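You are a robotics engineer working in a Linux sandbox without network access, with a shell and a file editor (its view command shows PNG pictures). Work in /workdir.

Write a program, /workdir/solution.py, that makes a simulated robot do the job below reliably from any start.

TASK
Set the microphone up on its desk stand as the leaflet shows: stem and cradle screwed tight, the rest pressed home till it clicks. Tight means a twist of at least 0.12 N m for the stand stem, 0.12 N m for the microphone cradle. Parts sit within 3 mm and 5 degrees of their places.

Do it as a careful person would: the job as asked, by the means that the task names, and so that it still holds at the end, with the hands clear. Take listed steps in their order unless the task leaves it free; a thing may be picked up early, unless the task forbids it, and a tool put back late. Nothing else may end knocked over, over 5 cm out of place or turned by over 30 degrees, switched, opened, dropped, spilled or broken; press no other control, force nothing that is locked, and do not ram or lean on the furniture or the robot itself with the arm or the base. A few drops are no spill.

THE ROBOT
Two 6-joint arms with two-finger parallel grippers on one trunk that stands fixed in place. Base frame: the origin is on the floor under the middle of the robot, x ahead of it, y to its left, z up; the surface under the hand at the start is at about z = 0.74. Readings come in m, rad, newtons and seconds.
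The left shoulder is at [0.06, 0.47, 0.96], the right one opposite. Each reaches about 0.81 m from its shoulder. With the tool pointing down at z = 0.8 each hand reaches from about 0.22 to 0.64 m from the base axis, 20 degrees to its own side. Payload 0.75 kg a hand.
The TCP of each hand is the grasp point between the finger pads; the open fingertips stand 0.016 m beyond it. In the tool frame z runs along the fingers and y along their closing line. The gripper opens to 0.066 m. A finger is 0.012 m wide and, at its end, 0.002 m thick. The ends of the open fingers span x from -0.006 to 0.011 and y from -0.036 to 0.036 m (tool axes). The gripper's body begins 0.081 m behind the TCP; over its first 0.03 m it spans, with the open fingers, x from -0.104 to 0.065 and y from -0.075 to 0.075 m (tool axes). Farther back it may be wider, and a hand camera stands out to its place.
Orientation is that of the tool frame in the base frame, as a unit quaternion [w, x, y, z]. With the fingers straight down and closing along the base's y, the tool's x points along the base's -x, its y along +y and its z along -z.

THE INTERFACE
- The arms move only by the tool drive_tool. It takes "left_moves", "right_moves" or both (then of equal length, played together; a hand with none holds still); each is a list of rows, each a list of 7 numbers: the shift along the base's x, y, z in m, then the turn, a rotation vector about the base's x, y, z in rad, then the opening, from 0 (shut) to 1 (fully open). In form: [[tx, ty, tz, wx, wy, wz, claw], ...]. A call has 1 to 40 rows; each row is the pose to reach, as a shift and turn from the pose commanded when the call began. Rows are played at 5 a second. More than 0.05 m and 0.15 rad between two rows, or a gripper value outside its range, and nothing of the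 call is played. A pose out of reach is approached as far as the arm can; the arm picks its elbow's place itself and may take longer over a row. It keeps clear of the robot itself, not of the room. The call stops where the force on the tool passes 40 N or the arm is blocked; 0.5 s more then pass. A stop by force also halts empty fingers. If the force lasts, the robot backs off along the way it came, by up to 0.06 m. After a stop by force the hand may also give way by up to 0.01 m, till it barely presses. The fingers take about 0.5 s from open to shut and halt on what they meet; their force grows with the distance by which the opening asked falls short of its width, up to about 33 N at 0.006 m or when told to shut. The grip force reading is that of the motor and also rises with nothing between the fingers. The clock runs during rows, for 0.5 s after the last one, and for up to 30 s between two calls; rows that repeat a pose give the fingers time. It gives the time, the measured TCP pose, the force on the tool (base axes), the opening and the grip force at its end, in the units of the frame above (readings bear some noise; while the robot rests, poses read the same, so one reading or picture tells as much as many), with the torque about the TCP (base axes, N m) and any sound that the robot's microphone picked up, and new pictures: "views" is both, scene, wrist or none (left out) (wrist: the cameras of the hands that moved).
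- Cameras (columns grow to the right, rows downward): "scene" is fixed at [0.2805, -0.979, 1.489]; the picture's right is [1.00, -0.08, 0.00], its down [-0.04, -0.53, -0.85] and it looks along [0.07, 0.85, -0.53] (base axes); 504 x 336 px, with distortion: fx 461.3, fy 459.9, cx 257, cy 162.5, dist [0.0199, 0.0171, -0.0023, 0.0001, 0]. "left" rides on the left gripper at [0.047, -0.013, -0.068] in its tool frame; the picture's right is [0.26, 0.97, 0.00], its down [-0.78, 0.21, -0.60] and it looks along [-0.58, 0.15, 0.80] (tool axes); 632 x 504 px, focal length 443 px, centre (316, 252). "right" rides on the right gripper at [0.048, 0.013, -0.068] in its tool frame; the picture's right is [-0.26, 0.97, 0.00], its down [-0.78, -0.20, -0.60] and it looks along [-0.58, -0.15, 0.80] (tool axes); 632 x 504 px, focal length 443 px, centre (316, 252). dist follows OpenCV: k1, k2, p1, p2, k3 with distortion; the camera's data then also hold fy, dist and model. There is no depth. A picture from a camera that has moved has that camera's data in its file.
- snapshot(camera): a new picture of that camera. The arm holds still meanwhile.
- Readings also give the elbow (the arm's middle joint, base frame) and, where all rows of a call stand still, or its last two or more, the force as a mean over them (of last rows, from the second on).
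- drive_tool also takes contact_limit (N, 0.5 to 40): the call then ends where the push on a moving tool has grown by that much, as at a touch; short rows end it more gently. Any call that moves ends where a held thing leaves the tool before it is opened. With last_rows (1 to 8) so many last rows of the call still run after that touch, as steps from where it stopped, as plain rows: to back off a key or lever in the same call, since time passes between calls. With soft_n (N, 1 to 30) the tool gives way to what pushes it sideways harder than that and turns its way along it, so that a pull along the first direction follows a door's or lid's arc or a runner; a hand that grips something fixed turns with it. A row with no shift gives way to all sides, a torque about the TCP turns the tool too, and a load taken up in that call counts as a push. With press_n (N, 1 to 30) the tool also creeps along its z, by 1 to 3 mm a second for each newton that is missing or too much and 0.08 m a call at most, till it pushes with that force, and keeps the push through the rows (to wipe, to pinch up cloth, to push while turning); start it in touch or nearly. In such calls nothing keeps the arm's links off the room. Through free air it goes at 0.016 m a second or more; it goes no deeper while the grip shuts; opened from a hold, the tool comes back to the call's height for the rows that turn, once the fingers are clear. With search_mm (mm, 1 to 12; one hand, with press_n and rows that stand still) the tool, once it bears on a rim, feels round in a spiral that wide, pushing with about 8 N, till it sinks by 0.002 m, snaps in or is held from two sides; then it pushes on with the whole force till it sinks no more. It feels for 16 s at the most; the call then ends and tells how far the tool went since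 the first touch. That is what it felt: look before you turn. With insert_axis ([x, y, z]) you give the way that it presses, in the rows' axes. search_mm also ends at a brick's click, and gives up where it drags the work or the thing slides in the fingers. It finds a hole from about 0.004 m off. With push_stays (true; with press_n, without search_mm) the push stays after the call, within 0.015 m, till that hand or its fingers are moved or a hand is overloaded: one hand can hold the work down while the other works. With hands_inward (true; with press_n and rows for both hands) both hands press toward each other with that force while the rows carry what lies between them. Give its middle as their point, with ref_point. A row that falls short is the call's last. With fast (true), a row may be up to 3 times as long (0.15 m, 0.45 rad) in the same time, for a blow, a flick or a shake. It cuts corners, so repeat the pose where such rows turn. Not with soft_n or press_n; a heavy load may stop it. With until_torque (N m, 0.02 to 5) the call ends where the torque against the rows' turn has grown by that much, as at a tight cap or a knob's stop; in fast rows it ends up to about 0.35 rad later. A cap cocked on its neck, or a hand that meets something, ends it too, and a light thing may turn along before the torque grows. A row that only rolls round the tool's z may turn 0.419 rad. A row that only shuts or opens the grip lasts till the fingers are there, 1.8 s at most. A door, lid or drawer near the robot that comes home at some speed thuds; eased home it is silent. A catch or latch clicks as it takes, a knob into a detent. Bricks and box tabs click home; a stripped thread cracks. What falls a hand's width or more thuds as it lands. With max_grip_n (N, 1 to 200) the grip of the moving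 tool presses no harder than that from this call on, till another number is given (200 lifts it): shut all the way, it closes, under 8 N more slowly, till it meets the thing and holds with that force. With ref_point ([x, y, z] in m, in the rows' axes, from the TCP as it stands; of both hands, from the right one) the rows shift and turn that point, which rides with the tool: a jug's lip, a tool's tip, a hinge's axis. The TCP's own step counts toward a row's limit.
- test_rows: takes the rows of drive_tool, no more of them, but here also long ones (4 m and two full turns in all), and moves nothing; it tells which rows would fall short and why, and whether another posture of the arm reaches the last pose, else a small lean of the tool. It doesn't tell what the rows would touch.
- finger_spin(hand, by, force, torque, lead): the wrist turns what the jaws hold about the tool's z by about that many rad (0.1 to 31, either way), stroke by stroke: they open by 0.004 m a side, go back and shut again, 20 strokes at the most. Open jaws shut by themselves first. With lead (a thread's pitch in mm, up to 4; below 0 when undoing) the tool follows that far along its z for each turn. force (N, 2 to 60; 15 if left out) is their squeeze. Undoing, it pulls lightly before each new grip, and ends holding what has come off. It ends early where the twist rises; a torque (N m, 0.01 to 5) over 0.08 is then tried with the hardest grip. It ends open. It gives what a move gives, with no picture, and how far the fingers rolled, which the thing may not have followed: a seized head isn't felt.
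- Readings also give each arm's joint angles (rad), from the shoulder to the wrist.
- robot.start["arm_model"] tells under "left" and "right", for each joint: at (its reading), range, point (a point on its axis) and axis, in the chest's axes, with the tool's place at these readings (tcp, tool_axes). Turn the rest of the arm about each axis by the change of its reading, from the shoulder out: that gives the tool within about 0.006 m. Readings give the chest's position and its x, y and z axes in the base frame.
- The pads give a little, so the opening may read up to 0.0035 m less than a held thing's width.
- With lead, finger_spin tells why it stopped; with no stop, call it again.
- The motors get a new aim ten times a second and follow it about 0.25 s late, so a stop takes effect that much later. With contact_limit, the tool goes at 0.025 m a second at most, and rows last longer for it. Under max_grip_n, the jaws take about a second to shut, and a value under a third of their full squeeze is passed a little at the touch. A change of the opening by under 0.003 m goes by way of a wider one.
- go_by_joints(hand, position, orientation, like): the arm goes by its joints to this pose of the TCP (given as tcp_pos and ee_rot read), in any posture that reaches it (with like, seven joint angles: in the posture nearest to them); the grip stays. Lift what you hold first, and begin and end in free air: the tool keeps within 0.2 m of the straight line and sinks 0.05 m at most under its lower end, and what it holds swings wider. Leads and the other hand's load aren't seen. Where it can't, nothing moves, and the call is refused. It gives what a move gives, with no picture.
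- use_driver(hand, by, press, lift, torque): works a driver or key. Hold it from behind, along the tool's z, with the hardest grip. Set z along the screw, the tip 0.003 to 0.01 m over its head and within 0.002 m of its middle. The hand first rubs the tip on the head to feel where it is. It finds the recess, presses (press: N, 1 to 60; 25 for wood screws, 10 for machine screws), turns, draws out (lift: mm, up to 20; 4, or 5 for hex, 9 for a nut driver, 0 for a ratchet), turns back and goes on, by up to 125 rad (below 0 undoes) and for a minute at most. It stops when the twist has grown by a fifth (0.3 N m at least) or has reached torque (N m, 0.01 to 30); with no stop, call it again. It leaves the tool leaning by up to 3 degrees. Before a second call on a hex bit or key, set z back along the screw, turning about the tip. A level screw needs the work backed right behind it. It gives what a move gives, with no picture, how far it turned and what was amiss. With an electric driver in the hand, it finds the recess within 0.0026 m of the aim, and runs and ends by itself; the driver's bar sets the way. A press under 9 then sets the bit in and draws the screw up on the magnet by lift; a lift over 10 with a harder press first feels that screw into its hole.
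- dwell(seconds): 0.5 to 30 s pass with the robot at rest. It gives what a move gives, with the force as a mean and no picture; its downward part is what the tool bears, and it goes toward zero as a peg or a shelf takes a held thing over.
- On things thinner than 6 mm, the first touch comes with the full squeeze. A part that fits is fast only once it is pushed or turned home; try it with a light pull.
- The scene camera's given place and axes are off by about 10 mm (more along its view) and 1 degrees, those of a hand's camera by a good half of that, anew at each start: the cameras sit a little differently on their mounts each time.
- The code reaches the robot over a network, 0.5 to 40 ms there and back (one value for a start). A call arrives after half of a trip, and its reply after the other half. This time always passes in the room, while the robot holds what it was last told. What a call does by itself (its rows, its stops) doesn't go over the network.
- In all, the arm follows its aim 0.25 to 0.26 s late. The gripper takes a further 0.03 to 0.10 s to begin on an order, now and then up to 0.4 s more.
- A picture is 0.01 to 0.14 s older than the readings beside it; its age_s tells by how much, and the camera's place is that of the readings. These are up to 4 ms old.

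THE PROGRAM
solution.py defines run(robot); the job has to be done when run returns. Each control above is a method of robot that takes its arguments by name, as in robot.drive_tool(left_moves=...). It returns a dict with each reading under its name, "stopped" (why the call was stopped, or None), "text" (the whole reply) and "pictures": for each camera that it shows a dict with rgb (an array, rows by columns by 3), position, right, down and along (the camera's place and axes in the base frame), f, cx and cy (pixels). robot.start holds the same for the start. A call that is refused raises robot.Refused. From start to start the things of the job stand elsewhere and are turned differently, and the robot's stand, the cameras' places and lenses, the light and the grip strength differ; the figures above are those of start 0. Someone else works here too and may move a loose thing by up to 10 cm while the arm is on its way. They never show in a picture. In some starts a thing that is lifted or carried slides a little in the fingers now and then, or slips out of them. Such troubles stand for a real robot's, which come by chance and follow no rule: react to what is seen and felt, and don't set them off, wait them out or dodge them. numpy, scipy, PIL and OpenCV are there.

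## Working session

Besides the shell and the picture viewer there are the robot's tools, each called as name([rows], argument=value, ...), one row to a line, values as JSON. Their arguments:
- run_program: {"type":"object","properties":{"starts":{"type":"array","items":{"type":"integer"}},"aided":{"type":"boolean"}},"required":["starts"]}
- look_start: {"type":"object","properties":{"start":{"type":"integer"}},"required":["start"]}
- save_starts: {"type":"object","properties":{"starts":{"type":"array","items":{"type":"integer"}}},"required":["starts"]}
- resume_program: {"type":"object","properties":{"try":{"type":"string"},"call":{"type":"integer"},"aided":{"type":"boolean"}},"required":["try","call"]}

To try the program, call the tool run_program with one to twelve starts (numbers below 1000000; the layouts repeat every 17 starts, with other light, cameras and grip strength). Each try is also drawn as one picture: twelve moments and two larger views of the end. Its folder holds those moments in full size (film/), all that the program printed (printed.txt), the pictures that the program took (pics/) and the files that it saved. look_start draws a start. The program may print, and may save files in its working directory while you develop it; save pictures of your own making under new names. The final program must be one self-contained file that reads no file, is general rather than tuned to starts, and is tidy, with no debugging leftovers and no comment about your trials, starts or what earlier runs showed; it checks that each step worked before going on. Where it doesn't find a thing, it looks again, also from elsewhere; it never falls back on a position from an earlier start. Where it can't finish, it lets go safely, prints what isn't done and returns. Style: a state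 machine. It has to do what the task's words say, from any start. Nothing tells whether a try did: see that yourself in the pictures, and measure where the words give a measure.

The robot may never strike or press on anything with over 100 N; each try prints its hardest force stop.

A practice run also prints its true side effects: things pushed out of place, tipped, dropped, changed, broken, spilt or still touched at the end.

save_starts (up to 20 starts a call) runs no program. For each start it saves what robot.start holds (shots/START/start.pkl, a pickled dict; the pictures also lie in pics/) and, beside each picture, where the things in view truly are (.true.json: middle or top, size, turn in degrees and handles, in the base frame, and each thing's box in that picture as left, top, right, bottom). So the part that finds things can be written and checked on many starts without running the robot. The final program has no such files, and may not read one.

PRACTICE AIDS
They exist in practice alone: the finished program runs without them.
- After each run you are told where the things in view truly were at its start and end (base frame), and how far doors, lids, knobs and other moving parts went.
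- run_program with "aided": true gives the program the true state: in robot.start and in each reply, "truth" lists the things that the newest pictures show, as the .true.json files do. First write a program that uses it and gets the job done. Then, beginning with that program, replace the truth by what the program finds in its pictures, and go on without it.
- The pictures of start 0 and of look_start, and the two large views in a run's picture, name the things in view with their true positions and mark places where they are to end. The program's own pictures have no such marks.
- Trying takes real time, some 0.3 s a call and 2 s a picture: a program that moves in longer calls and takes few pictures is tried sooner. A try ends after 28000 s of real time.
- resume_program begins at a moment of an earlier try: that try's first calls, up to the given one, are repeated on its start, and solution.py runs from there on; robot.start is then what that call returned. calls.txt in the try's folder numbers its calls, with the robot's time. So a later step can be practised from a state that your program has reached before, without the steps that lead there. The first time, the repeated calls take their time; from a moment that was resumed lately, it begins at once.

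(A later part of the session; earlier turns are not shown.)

```bash
cd /workdir; cat src/50_world*
```

```text
# ---------------------------------------------------------------- what is known of the arms and the things

ARM_ERROR = np.r_[4 * MM, 4 * MM, 4 * MM, 0.006, 0.006, 0.01,
                  np.radians([0.8, 0.6, 0.7, 2.5, 1.6, 2.5]),
                  5 * MM, 5 * MM, 7 * MM, 0.008, 0.008, 0.008]
ARM_INDEX = {"left": np.arange(18), "right": np.arange(18, 36)}
VIEW_ERROR = np.array([0.25 * MM] * 3 + [0.0006] * 3)
SEEN, CLEARLY_SEEN, SURELY_SEEN = 0.22, 0.34, 0.45
FRESH = np.array([7, 7, 0.2, 0.25, 0.25, 3])


def doubt(across, up=0.1 * MM, lean=0.001, yaw=0.001):
    """How far off a pose may be, along and about its own axes."""
    return np.array([across, across, up, lean, lean, yaw])


ON_TABLE, ON_STAND, IN_HAND, FALLEN = "on the table", "on the stand", "in a hand", "fallen"
UNREST = {ON_TABLE: doubt(1.5 * MM, 0.5 * MM, 0.004, 0.03), ON_STAND: doubt(1.2 * MM, 2 * MM, 0.006),
          IN_HAND: doubt(1.2 * MM, 1.5 * MM, 0.012, 0.03), FALLEN: doubt(2 * MM, 2 * MM, 0.03, 0.03)}
SHIFTS = {ON_TABLE: grid(*[[-0.004, 0, 0.004]] * 2, [0]), ON_STAND: grid(*[[-0.003, 0, 0.003]] * 3),
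          IN_HAND: grid(*[[-0.003, 0, 0.003]] * 2, np.arange(-0.012, 0.005, 0.004)), FALLEN: grid(*[[-0.005, 0, 0.005]] * 3)}
SLIDES = np.array([pose(PAD + (x, 0, z), spin(1, angle)) @ pose(-PAD)
                   for x, z, angle in grid([-0.005, 0, 0.005], [0, 0.005], [-0.36, -0.24, -0.12, 0.12, 0.24, 0.36])])


@dataclass(eq=False)
class Spot:
    """A pose that a thing kept for a while: in the room, or in the axes of the tool on one side."""
    guess: np.ndarray
    index: np.ndarray
    rest: str
    side: str


class World:
    """A joint estimate of both arms' errors (stand, joint zeros, camera mount) and of the things' poses."""

    def __init__(self):
        self.views, self.mounts = [], {}
        self.forget()

    def forget(self):
        self.x, self.spread = np.zeros(36), np.tile(ARM_ERROR, 2)
        self.things, self.lost = {}, {}
        for view in self.views:
            view.sightings, view.block = {}, None

    def stand(self, side):
        return pose(SHOULDER[side]) @ twist(self.x[ARM_INDEX[side][:6]]) @ pose(-SHOULDER[side])

    def zeros(self, side):
        return self.x[ARM_INDEX[side][6:12]]

    def tool(self, side, q):
        return self.stand(side) @ chain(side, q + self.zeros(side))[0]

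    def joints(self, side, T, near=np.zeros(6)):
        return solve_joints(side, inverse(self.stand(side)) @ T, near) - self.zeros(side)

    def mount(self, side):
        return self.mounts[side] @ twist(self.x[ARM_INDEX[side][12:]])

    def camera(self, view):
        return self.tool(view.side, view.q) @ view.on_tool @ twist(self.x[ARM_INDEX[view.side][12:]])

    def new_spot(self, T, rest, side, spread):
        if rest in (ON_TABLE, ON_STAND):
            T = pose([*T[:2, 3], TABLE if rest == ON_TABLE else T[2, 3]], spin(2, yaw_of(T)))
        self.x, self.spread = np.r_[self.x, np.zeros(6)], np.r_[self.spread, UNREST[rest] * spread]
        return Spot(T, len(self.x) - 6 + np.arange(6), rest, side)

    def put(self, name, T, rest=ON_TABLE, side=None, spread=1.0, offset=pose()):
        """Gives a thing a spot of its own."""
        self.things[name] = self.new_spot(T, rest, side, spread), offset

    def fix(self, name, to, offset):
        self.things[name] = self.things[to][0], offset

    def group(self, name):
        """A thing and all that is fixed together with it, each with its pose in their spot's axes."""
        return {other: offset for other, (spot, offset) in self.things.items() if spot is self.things[name][0]}

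    def renew(self, name, T, spread=1.0):
        """Gives a thing's whole group a new spot."""
        old = self.things[name][0]
        spot = self.new_spot(T, old.rest, old.side, spread)
        self.things.update({other: (spot, offset) for other, offset in self.group(name).items()})
        return spot

    def lose(self, name, place):
        """Forgets a thing's group, except where it was last and how it hangs together."""
        self.lost[name] = place, self.group(name)
        for other in self.lost[name][1]:
            del self.things[other]

    def spot_pose(self, spot):
        return spot.guess @ twist(self.x[spot.index])

    def where(self, name):
        """A thing's pose in the room, or in the tool's axes while it is held."""
        spot, offset = self.things[name]
        return self.spot_pose(spot) @ offset

    def rest(self, name):
        return self.things[name][0].rest if name in self.things else None

    def held_by(self, name):
        return self.things[name][0].side

    def solids(self, without=()):
        standing = [name for name in self.things if name not in without and not self.held_by(name)]
        return Solids.join(SHAPES[name].solids.placed(self.where(name)) for name in standing)

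    def add(self, view):
        self.mounts.setdefault(view.side, view.on_tool)
        view.mask_fingers(self.mount(view.side))
        self.views.append(view)
        for old in self.views[-25:-24]:
            old.maps = {}
        return view

    def linearise(self, view, tolerance):
        """A view's share of the normal equations, with the view's own small pose error taken out."""
        side = view.side
        camera, mount, stand = self.camera(view), self.mount(side), self.stand(side)
        _, points, axes = chain(side, view.q + self.zeros(side))
        moves = np.hstack([adjoint(pose(SHOULDER[side])),
                           adjoint(stand) @ np.hstack([np.cross(points, axes), axes]).T, adjoint(camera)])
        spots = [spot for spot in view.sightings if spot]
        index = np.concatenate([ARM_INDEX[side]] + [spot.index for spot in spots])
        H = np.diag(np.r_[np.zeros(len(index)), VIEW_ERROR ** -2])
        g = np.zeros(len(H))
        for spot, seen in view.sightings.items():
            J = np.zeros((6, len(H)))
            T = self.spot_pose(spot) if spot else pose()
            if spot and not spot.side:
                J[:, :18] = -adjoint(inverse(T)) @ moves
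                J[:, -6:] = J[:, 12:18]
                T = inverse(camera) @ T
            else:
                T = inverse(mount) @ T
                J[:, 12:18] = -adjoint(inverse(T))
            if spot:
                first = 18 + 6 * spots.index(spot)
                J[:, first:first + 6] = np.eye(6)
            d = untwist(inverse(seen.T) @ T)
            seen.misfit = (d - seen.best) @ seen.H @ (d - seen.best)
            weight = 1 / (1 + seen.misfit / tolerance)
            H += weight * J.T @ seen.H @ J
            g += weight * J.T @ (seen.b - seen.H @ d)
        share = H[:-6, -6:] @ np.linalg.inv(H[-6:, -6:])
        return index, H[:-6, :-6] - share @ H[-6:, :-6], g[:-6] - share @ g[-6:], self.x[index]

    def solve(self, tolerance=60.0):
        H, g = np.diag(self.spread ** -2), -self.x / self.spread ** 2
        for view in self.views:
            if not view.block or np.abs(self.x[view.block[0]] - view.block[3]).max() > 0.001:
                view.block = self.linearise(view, tolerance)
            index, block, pull, at = view.block
            H[np.ix_(index, index)] += block
            g[index] += pull - block @ (self.x[index] - at)
        self.x = self.x + np.linalg.solve(H, g)

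    def before_camera(self, view, name):
        """The pose of a thing's spot in a camera's axes."""
        spot = self.things[name][0]
        return inverse(self.mount(view.side) if spot.side else self.camera(view)) @ self.spot_pose(spot)

    def edges(self, view, name, T):
        """The edges that a thing's group shows when its spot is at T before the camera, in the spot's axes."""
        mount, group = self.mount(view.side), self.group(name)
        solids = {other: SHAPES[other].solids.placed((T if other in group else self.before_camera(view, other)) @ offset)
                  for other, (spot, offset) in self.things.items() if spot.side in (None, view.side)}
        edges = []
        for member, offset in group.items():
            points, tangents, kinds = SHAPES[member].outline(inverse(T @ offset)[:3, 3])
            near = apply(T @ offset, points)
            others = Solids.join(solid for other, solid in solids.items() if other != member)
            seen = ~(others.hides(np.zeros(3), near) | fingers_hide(view.width, mount[:3, 3], apply(mount, near)))
            edges.append((apply(offset, points[seen]), tangents[seen] @ offset[:3, :3].T, kinds[seen]))
        return [np.concatenate(x) for x in zip(*edges)]

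    def follow(self, view, name, T, reaches, loose):
        """Pulls a spot before the camera on to the edges in one picture. Returns the last Sighting or None."""
        seen = None
        for reach in reaches:
            seen = view.measure(T, *self.edges(view, name, T), reach, loose)
            if not seen:
                break
            T = T @ twist(seen.best)
        return seen

    def observe(self, views, reaches=(5, 4, 3)):
        """Fits all things that stand in the room to the views and updates the estimate."""
        standing = {spot: name for name, (spot, _) in self.things.items() if not spot.side}
        for reach in reaches:
            for view in views:
                view.sightings, view.block = {}, None
                for spot, name in standing.items():
                    T = self.before_camera(view, name)
                    far = reach * np.linalg.norm(T[:3, 3]) / view.focal
                    seen = self.follow(view, name, T, [reach], doubt(far, far, 0.02, 0.05))
                    if seen and seen.quality > SEEN:
                        view.sightings[spot] = seen
            self.solve()

    def in_view(self, view, name):
        T = self.before_camera(view, name)
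        pixels, _, usable = view.edge_pixels(T, *self.edges(view, name, T)[:2])
        return (usable & ((pixels > 8) & (pixels < view.size - 8)).all(1)).sum() >= 40

    def quality(self, view, name):
        """How well a thing's edges show in a view about where it is believed to be (None if out of sight)."""
        seen = self.follow(view, name, self.before_camera(view, name), (5, 3), doubt(0.5 * MM, 0.3 * MM, 0.003, 0.01))
        return seen.quality if seen and seen.count >= 30 else None

    def shows(self, views, name):
        """The usual quality of a thing in those views that have it in sight, or None."""
        qualities = [quality for view in views if (quality := self.quality(view, name)) is not None]
        return np.median(qualities) if qualities else None

    def refit(self, view, name):
        """Fits a thing anew to a close view, also a little off where it is expected. Returns whether it shows."""
        spot, expected, best = self.things[name][0], self.before_camera(view, name), None
        rounds = [[expected], expected @ pose(SHIFTS[spot.rest])]
        if spot.side:
            rounds.append(inverse(self.mount(spot.side)) @ SLIDES @ self.spot_pose(spot))
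        for starts in rounds:
            for T in starts:
                seen = self.follow(view, name, T, (12, 8, 5, 3), UNREST[spot.rest])
                if seen and (not best or seen.quality > best.quality + 0.01):
                    best = seen
            if best and best.quality > CLEARLY_SEEN:
                break
        if not best or best.quality < SEEN:
            return False
        found = self.spot_pose(spot) @ inverse(expected) @ best.T @ twist(best.best)
        guess = spot.guess if spot.rest == IN_HAND else self.spot_pose(spot)
        moved = (np.abs(untwist(inverse(guess) @ found)) > 2.5 * UNREST[spot.rest]).any()
        spot = self.renew(name, found if moved else guess)
        self.x[spot.index] = untwist(inverse(spot.guess) @ found)
        view.sightings[spot], view.block = best, None
        self.solve()
        return True

    def fit_mount(self, views):
        """Finds where a camera sits from the fingers, which stay put in its pictures while all else moves."""
        stack = np.array([view.rgb for view in views])
        light = stack.max((0, 3))
        dark = cv2.morphologyEx(np.uint8(light < 0.55 * np.percentile(light, 75)), cv2.MORPH_OPEN, round_kernel(3))
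        plain = np.full_like(stack[0], 200)
        for contour in sorted(cv2.findContours(dark, cv2.RETR_EXTERNAL, cv2.CHAIN_APPROX_SIMPLE)[0],
                              key=cv2.contourArea)[-2:]:
            cv2.fillConvexPoly(plain, cv2.convexHull(contour), (30, 30, 30))
        still = self.add(copy.copy(views[-1]))
        for image, reaches in ((plain, (70, 50, 30, 20, 10, 6)), (stack.mean(0), (4, 3))):
            still.rgb, still.maps = image, {}
            for reach in reaches:
                mount = self.mount(still.side)
                seen = still.measure(inverse(mount), *still.finger_outline(mount), reach, ARM_ERROR[12:] * 2)
                still.sightings, still.block = {None: seen}, None
                self.solve(np.inf)
        for view in views:
            view.mask_fingers(self.mount(view.side))
        return seen.quality > 0.3

    def spot_disc(self, view):
        """Looks for the base as a dark disc on the wood, which works while the camera's pose is still rough."""
        step, corner = 0.004, np.array([0.15, -0.5, TABLE + 0.006])
        cells = corner + step * grid(np.arange(150), np.arange(250), [0])
        back = inverse(self.camera(view))
        pixels = view.project(apply(back, cells))
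        wood, shown = view.lookup(view.wood(), pixels)
        red = view.lookup(view.rgb[..., 0], pixels)[0]
        dark = ~wood & (red < 0.75 * np.median(red[wood & shown]) if (wood & shown).any() else False)
        wood, dark, shown = (np.float32(x & shown).reshape(150, 250) for x in (wood, dark, shown))
        radius = np.hypot(*np.mgrid[-20:21, -20:21]) * step
        best, found = 0.6, None
        for scale in (0.86, 0.93, 1.0, 1.07, 1.15):
            score = 1.0
            for image, inner, outer in ((dark, 0.035, 0.055), (wood, 0.061, 0.07)):
                kernel = np.float32((radius > inner * scale) & (radius < outer * scale))
                share = [cv2.filter2D(x, -1, kernel / kernel.sum(), borderType=cv2.BORDER_CONSTANT)
                         for x in (image, shown)]
                score = score * share[0] / np.maximum(share[1], 0.7)
            if score.max() > best:
                best, found = score.max(), back @ pose(cells[score.argmax()] - 0.006 * scale * Z)
                found[:3, 3] /= scale
        if found is None:
            return None
        mount = self.mount(view.side)
        for reach in (10, 8, 6, 4, 3, 3):
            edges = SHAPES["disc"].outline(inverse(found)[:3, 3])
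            shown = ~fingers_hide(view.width, mount[:3, 3], apply(mount @ found, edges[0]))
            seen = view.measure(found, *(x[shown] for x in edges), reach, doubt(0.01, 0.01, 0.03))
            if not seen:
                return None
            found = found @ twist(seen.best)
        return seen if seen.quality > 0.5 and seen.count > 50 else None

    def anchor(self, views):
        """A first correction of the arms from the base's disc alone. Returns the views that agree on it."""
        discs = {view: seen for view in views if (seen := self.spot_disc(view))}
        if len(discs) < 4:
            return []
        middle = np.median([(self.camera(view) @ seen.T)[:3, 3] for view, seen in discs.items()], 0)
        self.put("base", pose(middle), spread=FRESH * [5, 5, 1, 1, 1, 0.01])
        for view, seen in discs.items():
            view.sightings = {self.things["base"][0]: seen}
        for tolerance in (1e4, 3e3, 1e3, 300, 100, 30, 30):
            for view in discs:
                view.block = None
            self.solve(tolerance)
        return [view for view, seen in discs.items() if seen.misfit < 150]

    def scan(self, shape, views, poses, reach):
        """How well the views show a shape's edges at each of some poses with about the same axes."""
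        total, count = np.zeros(len(poses)), np.zeros(len(poses))
        tiles = np.round((poses[:, :2, 3] - poses[:, :2, 3].mean(0)) / 0.07) @ [1000, 1]
        for view in views:
            before = inverse(self.camera(view)) @ poses
            for tile in np.unique(tiles):
                inside = np.flatnonzero(tiles == tile)
                T = pose(before[inside, :3, 3].mean(0), before[0, :3, :3])
                if (np.abs(view.project(T[:3, 3]) - view.centre) > view.size * 0.8).any():
                    continue
                points, tangents, _ = shape.outline(inverse(T)[:3, 3])
                _, normals, usable = view.edge_pixels(T, points, tangents)
                keep = np.flatnonzero(usable)
                keep = keep[np.linspace(0, len(keep) - 1, min(len(keep), 70)).astype(int)]
                pixels = view.project(apply(np.float32(before[inside]), np.float32(points[keep])))
                edge, shown = view.lookup(view.edge_maps(reach), pixels, direction_bin(normals[keep]))
                total[inside] += (edge * shown).sum(1) / max(len(keep), 1) / 100
                count[inside] += shown.sum(1) / max(len(keep), 1)
        return total / (count + 0.15 * len(views))

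    def free_places(self, middle, span, step):
        """Points within span of the middle on which a thing may rest: on the free table or on the base."""
        cells = middle * [1, 1, 0] + grid(*(np.arange(-s, s + 1e-6, step) for s in span), [TABLE])
        solids = self.solids()
        cells[solids.distance(cells + DISC_TOP / 2 * Z) < 0, 2] += DISC_TOP
        room = solids.distance(cells + 0.01 * Z)
        return cells[room >= min(0.008, room.max())]

    def search(self, shape, views, stances, cells, reach=3, count=1):
        """The few unlike poses, of all stances at all cells, at which the views show a shape best."""
        poses = shifted(stances[:, None], cells)
        scores = np.array([self.scan(shape, views, row, reach) for row in poses])
        best = []
        for _ in range(count):
            best.append(poses.reshape(-1, 4, 4)[scores.argmax()])
            scores[np.abs((poses - best[-1])[..., :3, 2:] * [0.03, 1]).max((2, 3)) < 0.02] = -1
        return best

    def polish(self, shape, views, T, random):
        """Improves the rough pose of a resting thing by random trials in ever smaller steps."""
        middle, lean = pose(shape.height / 2 * Z), min(0.15, 0.02 / shape.height)
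        level, solids = (T @ middle)[2, 2:], self.solids()
        for size in np.geomspace(1, 0.12, 14):
            step = random.normal(size=(6, 200)) * np.linspace(0, 1.5 * size, 200)
            R = spin(0, lean * step[3]) @ spin(1, lean * step[4]) @ spin(2, 0.3 * bool(shape.hoop) * step[5])
            trials = T @ middle @ pose(0.007 * step[:3].T, R) @ inverse(middle)
            raised = np.abs((trials @ middle)[:, 2, 2:] - level) @ [0.2, 3] * (0.2 if shape.hoop else 1)
            sunk = solids.distance((trials @ middle)[:, :3, 3]) < 0
            T = trials[np.argmax(self.scan(shape, views, trials, 5 if size > 0.4 else 3) - raised - sunk)]
        return T
```

```bash
cd /workdir; cat src/60_room* src/70_hand*
```

```text
# ---------------------------------------------------------------- keeping clear of things

FINGER_BALLS = np.array([[1, 1, 12.5, 2.5], [7, 1, 12.5, 2.5], [-1, 3.5, 5, 4], [7, 3.5, 5, 4],
                         [-3, 6, -6, 6], [8, 6, -6, 6], [-6, 10.5, -22, 9], [8, 10.5, -22, 9],
                         [-9, 15, -40, 13], [9, 15, -40, 13], [-10, 14, -62, 14], [10, 14, -62, 14]]) * MM
BODY_BALLS = np.array([[x, y, -96, 16] for x in (-14, 14) for y in (-62, -38, -13, 13, 38, 62)]
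                      + [[-83, 0, -105, 32], [-45, 0, -115, 26], [52, 0, -77, 22], [38, 0, -102, 20],
                         [0, 0, -128, 36], [0, 0, -165, 34], [0, 0, -200, 34]]) * MM
LOAD_BALLS = {
    "stem": [[0, 0, 12, 15], [0, 0, 35, 10], [0, 0, 55, 10], [0, 0, 73, 9]],
    "cradle": [[0, 0, 12, 15], [0, 0, 31, 25]],
    "body": [[0, 0, z, 16] for z in (14, 36, 58, 80, 104)],
    "grille": [[0, 0, 17, 20], [0, 0, 34, 19]],
    "shield": ([[0, 0, 14, 7], [0, 0, 33, 11], [0, 0, 54, 11]] + [[0, 0, z, 6] for z in range(75, 170, 15)]
               + [[0, 34 * np.cos(a), 209 + 34 * np.sin(a), 9] for a in np.arange(14) * np.pi / 7]),
}
ROBOT_BODY = Solids([pose((-0.12, 0, 0.6)), pose((-0.2, 0, 1.2))] + [pose(p) for p in SHOULDER.values()],
                    [(0.3, 0.7, 0.235), (0.2, 0.25, 0.5), (0.08, 0.08, 0.12), (0.08, 0.08, 0.12)],
                    [False, False, True, True])
CLUTTER_CORNER, CLUTTER_STEP, CLUTTER_CELLS = np.array([0.1, -0.7, TABLE + 0.005]), 0.01, (80, 141, 34)


def travel_length(change):
    return np.linalg.norm(change * [0.6, 0.6, 0.45, 0.2, 0.2, 0.1], axis=-1)


def passable_part(a, b, passable):
    """The postures on the straight way from a to b up to the first that is not passable, and whether b is reached."""
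    Q = np.linspace(a, b, 2 + int(travel_length(b - a) / 0.012))[1:]
    good = passable(Q)
    return Q[:np.argmin(np.r_[good, False])], good.all()


def connect(ends, targets, passable):
    """Grows a tree of ways from each end toward the targets. Returns the first way on which they meet, or None."""
    trees = [[[end]] for end in ends]

    def grow(tree, target):
        way = tree[np.argmin(travel_length(np.array([way[-1] for way in tree]) - target))]
        Q, reached = passable_part(way[-1], target, passable)
        Q = Q if reached else Q[:len(Q) * 3 // 4]
        tree += [way + [q] for q in Q[::-8]]
        return way + list(Q[-1:]), reached

    for i, target in enumerate([ends[0], *targets]):
        one, _ = grow(trees[i % 2], target)
        other, met = grow(trees[1 - i % 2], one[-1])
        if met:
            return (one + other[-2::-1])[::-1 if i % 2 else 1]
    return None


def shorten(path, passable):
    """Cuts the corners of a way."""
    points = [q for a, b in zip(path, path[1:]) for q in np.linspace(a, b, 2 + int(travel_length(b - a) / 0.05))[1:]]
    short = [path[0]]
    while points:
        far = next((i for i in range(len(points) - 1, 0, -1) if passable_part(short[-1], points[i], passable)[1]), 0)
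        short.append(points[far])
        points = points[far + 1:]
    return short


class Room:
    """Distances from an arm to the table, the job's things, the other arm and whatever else stands about."""

    def __init__(self, world):
        self.world, self.hands, self.clutter, self.free = world, {}, None, False
        self.random = np.random.default_rng(1)

    def map_clutter(self, views):
        """Counts as taken all space up to 0.18 m over the table through which no view saw bare wood."""
        world = self.world
        cells = CLUTTER_CORNER + CLUTTER_STEP * grid(*map(np.arange, CLUTTER_CELLS[:2] + (18,)))
        free = self.free | (world.solids().distance(cells) < 0.03) | (cells[:, 0] < 0.22)
        for view in views:
            near = apply(inverse(world.camera(view)), cells)
            bare = cv2.morphologyEx(np.uint8(view.wood()), cv2.MORPH_OPEN, round_kernel(4)) > 0
            wood, shown = view.lookup(bare, view.project(near))
            free |= wood & shown & (near[:, 2] > 0.05)
        self.free = free
        height = (np.cumsum(free.reshape(CLUTTER_CELLS[:2] + (18,)), 2) == 0).sum(2)
        height = ndimage.grey_closing(ndimage.grey_opening(height, 2), 4)
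        taken = np.arange(CLUTTER_CELLS[2]) < height[..., None]
        self.clutter = (ndimage.distance_transform_edt(~taken) - ndimage.distance_transform_edt(taken)) * CLUTTER_STEP

    def arm_solids(self, side, q, width):
        """An arm from its elbow on, as boxes and a cylinder."""
        T, points, _ = chain(side, q + self.world.zeros(side))
        along = unit(points[4] - points[2])
        forearm = pose((points[2] + points[4]) / 2, rot(unit(np.cross(Z, along)) * np.arccos(along[2])))
        blocks = np.array([[2, -2, 13, 14, 17], [0, -50, 22, 28, 31], [-20, -105, 96, 78, 30],
                           [50, -80, 25, 25, 25], [0, -175, 38, 38, 60]]) * MM
        blocks[:2, 3] += width / 2
        solids = Solids([*(T @ pose(blocks[:, :1] * X + blocks[:, 1:2] * Z)), forearm],
                        [*blocks[:, 2:], (0.04, 0.04, 0.18)], [False] * 5 + [True])
        return solids.placed(self.world.stand(side))

    def other_arm(self, side):
        """The other arm as it stands, with what it holds."""
        hand = next(hand for hand in self.hands.values() if hand.side != side)
        solids = self.arm_solids(hand.side, hand.q, hand.width)
        return solids + SHAPES[hand.load[0]].solids.placed(hand.tool @ hand.load[1]) if hand.load else solids

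    def unsure(self):
        """The space in which the missing things may stand."""
        lost = self.world.lost.values()
        heights = [max(offset[2, 3] + SHAPES[name].height for name, offset in group.items()) for _, group in lost]
        return Solids([pose(place) for place, _ in lost], [(0.14, 0.14, h) for h in heights], [True] * len(lost))

    def clearance(self, side, Q, width, load=None, touching=(), extra=Solids()):
        """The least distance to any obstacle in each posture.

        load is a held thing's name and its pose in the tool's axes. The fingers' ends and the load may
        come near the things named in touching, and near the table if "table" is among them.
        """
        world = self.world
        good = within_range(Q)
        out = np.full(len(Q), -1.0)
        if not good.any():
            return out
        T, points, _ = chain(side, Q[good] + world.zeros(side))
        finger = FINGER_BALLS + [0, width / 2, 0, 0]
        balls = np.vstack([finger, finger * [1, -1, 1, 1], BODY_BALLS])
        is_load = np.zeros(len(balls), bool)
        if load:
            held = np.array(LOAD_BALLS[load[0]]) * MM
            balls = np.vstack([balls, np.c_[apply(load[1], held[:, :3]), held[:, 3]]])
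            is_load = np.arange(len(balls)) >= len(is_load)
        forearm = points[:, 4:5] + np.linspace(0.15, 1, 6)[:, None] * (points[:, 2:3] - points[:, 4:5])
        centres = apply(world.stand(side), np.concatenate([apply(T, balls[:, :3]), forearm], 1))
        radii, is_load = np.r_[balls[:, 3], [0.036] * 6], np.r_[is_load, [False] * 6]
        may_touch = is_load | np.r_[balls[:, 2] > -0.05, [False] * 6]
        distance = centres[..., 2] - TABLE
        if "table" in touching:
            distance[:, may_touch] = np.where(is_load, 1, radii + 0.005 + 2 * (distance - radii))[:, may_touch]
        away = [*touching, load and load[0]]
        touched = [name for name in world.things if name not in touching or name == away[-1]]
        for solids, which in ((world.solids(away) + ROBOT_BODY + extra, slice(None)),
                              (world.solids(touched), ~may_touch)):
            some = centres[:, which]
            distance[:, which] = np.minimum(distance[:, which], solids.distance(some.reshape(-1, 3)).reshape(some.shape[:2]))
        if self.clutter is None:
            other = centres[..., 2] - (TABLE + 0.26)
        else:
            index = np.moveaxis((centres - CLUTTER_CORNER) / CLUTTER_STEP, -1, 0)
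            other = ndimage.map_coordinates(self.clutter, index, order=1, mode="nearest")
            other += np.maximum(index[2] - CLUTTER_CELLS[2], 0) * CLUTTER_STEP + 0.01 * may_touch
        out[good] = (np.minimum(distance, other) - radii).min(1)
        return out

    def detours(self, side, ends, count):
        """Random postures about the way between two, most of them higher and nearer to the shoulder."""
        world, random = self.world, self.random
        along = np.clip(random.uniform(-0.3, 1.3, (count, 1)), 0, 1)
        Q = ends[0] + along * (ends[1] - ends[0])
        first, last = world.tool(side, ends)
        turn = unrot(last[:3, :3] @ first[:3, :3].T)
        T = pose(first[:3, 3] + along * (last - first)[:3, 3], np.array([rot(a * turn) for a in along]) @ first[:3, :3])
        T[::2] = world.tool(side, Q[::2])
        reach = random.uniform(0.02, 0.3, (count, 1))
        shift = reach * unit(random.normal(size=(count, 3)) * 0.7 + Z * 0.8
                             + 0.4 * unit(SHOULDER[side] - T[:, :3, 3]) - 0.4 * T[:, :3, 2])
        yaw, pitch = random.normal(size=(2, count)) * reach[:, 0] * 2
        Q = world.joints(side, pose(T[:, :3, 3] + shift, spin(2, yaw) @ T[:, :3, :3] @ spin(1, pitch / 2)), Q)
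        return Q[within_range(Q)]

    def route(self, side, start, goal, width, load=None):
        """Postures between which straight moves of the joints are clear, or None. A load is tipped little."""
        world = self.world
        ends = np.array([np.clip(start, JOINT_LOW + 1e-3, JOINT_HIGH - 1e-3), goal])
        tools = world.tool(side, ends)
        extra = self.other_arm(side) + self.unsure()
        at_ends = self.clearance(side, ends, width, load, (), extra)

        def passable(Q):
            T = world.tool(side, Q)
            gone = np.linalg.norm(T[:, None, :3, 3] - tools[:, :3, 3], axis=2)
            needed = np.minimum(margin, (at_ends - 0.002 + 8 * margin * gone).min(1))
            good = self.clearance(side, Q, width, load, (), extra) >= needed
            return good & (lean_of(T @ load[1]) < lean_of(tools @ load[1]).max() + tip) if load else good

        for margin, tip in ((0.018, 0.35), (0.018, 0.8), (0.01, 1.6)):
            Q = self.detours(side, ends, 600)
            if path := connect(ends, Q[passable(Q)][:200], passable):
                return shorten(shorten(path, passable)[::-1], passable)[::-1]
        return None
# ---------------------------------------------------------------- moving one hand

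STIFFNESS = np.array([43, 265, 227, 10.4, 37, 10.4])
PLAY = np.array([2.3, 3.5, 6, 2, 2, 2]) * 0.001
NOTICED = np.array([0.7, 1.5, 1.5, 2, 2, 2]) * 0.001
SAG = np.array([0, 0.039, 0.023, 0.03, 0.03, 0])
GAP = 0.018


class Trouble(Exception):
    """A step could not be carried out."""
    weight, missing = 1, None


class Missing(Trouble):
    """A thing is not where it was believed to be."""

    def __init__(self, name):
        super().__init__(f"the {name} is not where it was")
        self.missing = name


class NotFound(Trouble):
    """A thing is nowhere to be seen."""
    weight = 4


class Hand:
    """One arm. Its aim is kept ahead of the wanted posture by the sag and the friction of each joint."""

    def __init__(self, robot, side, world, room):
        self.robot, self.side, self.world, self.room = robot, side, world, room
        room.hands[side] = self
        self.clicked = False
        self.read(robot.start)
        self.claw = min(1.0, self.width / FULL_OPENING)
        self.lead, self.unsure = self.slack(self.q)[0], np.ones(6, bool)

    def read(self, reply):
        side = self.side
        q = np.delete(reply[f"{side}_joint angles"], 2) * JOINT_SIGN[side]
        T = chain(side, q)[0]
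        error = np.r_[reply[f"{side}_tcp_pos"] - T[:3, 3],
                      unrot(from_quaternion(reply[f"{side}_ee_rot"]) @ T[:3, :3].T)]
        weight = np.array([3, 3, 3, 1, 1, 1])
        J = jacobian(side, q) * weight[:, None]
        self.q = q + np.linalg.solve(J.T @ J + np.eye(6), J.T @ (weight * error))
        self.listen(reply)
        self.width = reply[f"{side}_gripper_width"]
        self.force = np.array(reply[f"{side}_wrist_force"])
        self.twist = -np.array(reply[f"{side}_wrist_torque"]) @ T[:3, 2]

    def listen(self, reply):
        self.clicked |= any(sound in str(reply.get("heard")) for sound in ("snap", "click"))

    @property
    def tool(self):
        return self.world.tool(self.side, self.q)

    @property
    def load(self):
        held = [name for name in self.world.things if self.world.held_by(name) == self.side]
        return (held[0], self.world.where(held[0])) if held else None

    @property
    def has_dropped(self):
        return self.load and self.width < 0.002

    def joints(self, T, near=None):
        return self.world.joints(self.side, T, self.q if near is None else near)

    def eased(self, T):
        """A tool pose, leant outward as far as is needed to bring it within easy reach."""
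        axis = unit(np.cross(T[:3, 3] - SHOULDER[self.side], Z))
        poses = [pose(T[:3, 3], rot(lean * axis) @ T[:3, :3]) for lean in np.arange(0, 0.6, 0.03)]
        return poses[np.argmax(self.joints(np.array(poses))[:, 2] > 0.55)]

    def slack(self, q):
        """The lead that each joint needs against gravity, and against its friction."""
        T, points, axes = chain(self.side, q)
        sag = SAG * np.cross(axes, (T[:3, 3] + points[4]) / 2 - points)[:, 2]
        return sag, PLAY + np.abs(sag) * [0, 0.5, 0, 0, 0, 0]

    def drive(self, aims, claws=None, **options):
        """Plays joint aims as rows from the present aim."""
        start, rows = chain(self.side, self.q + self.lead)[0], []
        for T, claw in zip(chain(self.side, np.array(aims))[0], claws or [self.claw] * len(aims)):
            rows.append([*(T[:3, 3] - start[:3, 3]), *unrot(T[:3, :3] @ start[:3, :3].T), claw])
        reply = self.robot.drive_tool(**{f"{self.side}_moves": np.array(rows).tolist()}, **options)
        self.read(reply)
        self.claw, self.lead = rows[-1][6], aims[-1] - self.q
        if reply["stopped"] or "press_n" in options:
            self.lead, self.unsure[:] = self.slack(self.q)[0] * ("now the measured one" not in reply["text"]), True
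        return reply

    def follow(self, Q, push=0.0, hold=0, **options):
        """Moves through postures. push is a downward force to be added at each of them."""
        start, last, way, aims = self.q, self.q, np.zeros(6), []
        for q in Q:
            sag, play = self.slack(q)
            moved = np.abs(q - last) > NOTICED
            way, last = np.where(moved, np.sign(q - last), way), np.where(moved, q, last)
            bend = -push * jacobian(self.side, q)[2] / STIFFNESS
            aims.append(q + sag + bend + play * np.clip(way + 2 * bend / play, -1, 1))
        reply = self.drive(aims + aims[-1:] * hold, **options)
        if not (push or reply["stopped"]):
            moved = (self.q - start) * way > 0.003
            self.lead += moved * np.where(self.unsure, 1, 0.4) * (sag + play * way - self.lead)
            self.lead = np.clip(self.lead, sag - play - 0.008, sag + play + 0.008)
            self.unsure &= ~moved
        return reply

    def line(self, T, step=0.012):
        """The postures on a straight line to a tool pose."""
        start, Q = self.tool, [self.q]
        shift, turn = T[:3, 3] - start[:3, 3], unrot(T[:3, :3] @ start[:3, :3].T)
        count = 1 + int(max(np.linalg.norm(shift) / step, np.linalg.norm(turn) / 0.1))
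        for part in np.arange(1, count + 1) / count:
            Q.append(self.joints(pose(start[:3, 3] + part * shift, rot(part * turn) @ start[:3, :3]), Q[-1]))
        if not np.isfinite(Q).all() or count > 38:
            raise Trouble(f"the {self.side} hand cannot go straight there")
        return Q[1:]

    def move(self, T, step=0.012, **options):
        return self.expect_free(self.follow(self.line(T, step), **options))

    def settle(self, T, point=(0, 0, 0), within=MM, step=0.012):
        """Goes straight to a pose and corrects until a point of the tool is within reach of its place."""
        for attempt in range(8):
            error = apply(self.tool, np.array([point]))[0] - apply(T, np.array([point]))[0]
            turned = np.linalg.norm(unrot(self.tool[:3, :3] @ T[:3, :3].T))
            if np.linalg.norm(error * [1, 1, 0.35]) < within * (1 + attempt / 10) and turned < 0.025:
                return
            self.move(T, step, hold=1)

    def expect_free(self, reply):
        if reply["stopped"]:
            raise Trouble(f"the {self.side} hand was stopped: {reply['stopped']}")
        if self.has_dropped:
            raise Trouble(f"the {self.load[0]} has slipped out")
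        return reply

    def travel(self, goal):
        """Goes to a posture by a clear route."""
        if not within_range(goal):
            raise Trouble(f"the {self.side} hand does not reach there")
        for _ in range(3):
            load = self.load
            route = self.room.route(self.side, self.q, goal, self.width, load)
            if route is None:
                raise Trouble(f"no clear route for the {self.side} hand")
            Q = []
            for a, b in zip(route, route[1:]):
                T = chain(self.side, np.linspace(a, b, 21))[0]
                pace = max(np.linalg.norm(np.diff(T[:, :3, 3], axis=0), axis=1).max() / (0.025 if load else 0.036),
                           max(np.linalg.norm(unrot(u[:3, :3] @ v[:3, :3].T)) for u, v in zip(T, T[1:])) / 0.115,
                           np.abs(b - a).max() / 20 / 0.13)
                speed = np.minimum(1, np.arange(1, int(20 * pace) + 5) / 3)
                speed = np.minimum(speed, speed[::-1])
                Q += list(a + (np.cumsum(speed) / speed.sum())[:, None] * (b - a))
            for part in np.array_split(Q, 1 + len(Q) // 26):
                self.expect_free(self.follow(part))
            if np.abs(self.q - goal).max() < 0.15:
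                return
            if np.abs(self.q - goal)[3] > 1.5:
                self.untangle()
        raise Trouble(f"the {self.side} arm does not take the posture asked")

    def untangle(self):
        """Turns a wrist that has flipped over back, high above the table."""
        self.move(shifted(self.tool, Z * np.clip(TABLE + 0.4 - self.tool[2, 3], 0, 0.2)))
        T = chain(self.side, self.q)[0]
        like = np.insert(solve_joints(self.side, T) * JOINT_SIGN[self.side], 2, 0)
        turn = unrot(T[:3, :3])
        angle = np.linalg.norm(turn)
        self.read(self.robot.go_by_joints(hand=self.side, position=T[:3, 3].tolist(), like=like.tolist(),
                                          orientation=[np.cos(angle / 2), *(np.sin(angle / 2) * unit(turn))]))
        self.lead, self.unsure[:] = self.slack(self.q)[0], True

    def roll(self, angle, step, hold=0, **options):
        """Turns the last joint alone; any push stays as it is."""
        angles = np.linspace(0, angle, 2 + int(abs(angle) / step))[1:]
        aims = list(self.q + self.lead + np.outer(angles, np.eye(6)[5]))
        return self.drive(aims + aims[-1:] * hold, **options)

    def push(self, force):
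        return self.follow([self.q], force, hold=2)

    def feel_in(self):
        """Presses down and feels round for the hole."""
        self.drive([self.q + self.lead] * 3, press_n=8, search_mm=5, insert_axis=[0, 0, -1])

    def back_off(self, distance):
        self.move(self.eased(self.tool @ pose(-distance * Z)))

    def withdraw(self, shift):
        """Goes straight as far along a shift as the way gets no tighter."""
        T = shifted(self.tool, np.linspace(0, 1, 11)[:, None] * shift)
        Q = self.joints(T)
        free = self.room.clearance(self.side, Q, self.width, self.load, extra=self.room.other_arm(self.side))
        reached = np.argmin(np.r_[free >= min(free[0] - 0.003, 0.008), False]) - 1
        if reached > 0 and within_range(Q[reached]):
            self.follow(self.line(T[reached]))

    def grip(self, width):
        """Opens or shuts the fingers to a width; 0 grips with full force."""
        self.claw = min(1.0, width / FULL_OPENING)
        self.drive([self.q + self.lead] * 2)

    def lower_load(self):
        """Lowers what is held straight down till it touches something."""
        if load := self.load:
            height = SHAPES[load[0]].solids.placed(self.tool @ load[1]).spans()[0].min() - TABLE
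            self.follow(self.line(self.eased(shifted(self.tool, -height * Z))), contact_limit=5)
            self.world.put(load[0], self.tool @ load[1], FALLEN)

    def clear_out(self):
        """Loosens the fingers and draws them back from whatever they are at."""
        self.grip(max(self.claw * FULL_OPENING, self.width + GAP * (self.claw == 0)))
        self.withdraw(-0.09 * self.tool[:3, 2])

    def view(self):
        reply = self.robot.snapshot(camera=self.side)
        self.listen(reply)
        return self.world.add(View(self.side, reply["pictures"][self.side], self.q, self.width))

    def sees(self, tools, points):
        """Which points of the room the camera would see from each tool pose, past the fingers and the load."""
        mount, model = self.world.mount(self.side), self.world.views[0]
        on_tool = apply(inverse(tools), points).reshape(-1, 3)
        near = apply(inverse(mount), on_tool)
        seen = (np.abs(model.project(near) - model.centre) < model.size / 2 - 15).all(1) & (near[:, 2] > 0.04)
        seen &= ~fingers_hide(self.width - 0.004, mount[:3, 3], on_tool)
        if self.load:
            seen &= ~SHAPES[self.load[0]].solids.placed(self.load[1]).hides(mount[:3, 3], on_tool)
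        return seen.reshape(len(tools), -1)
```

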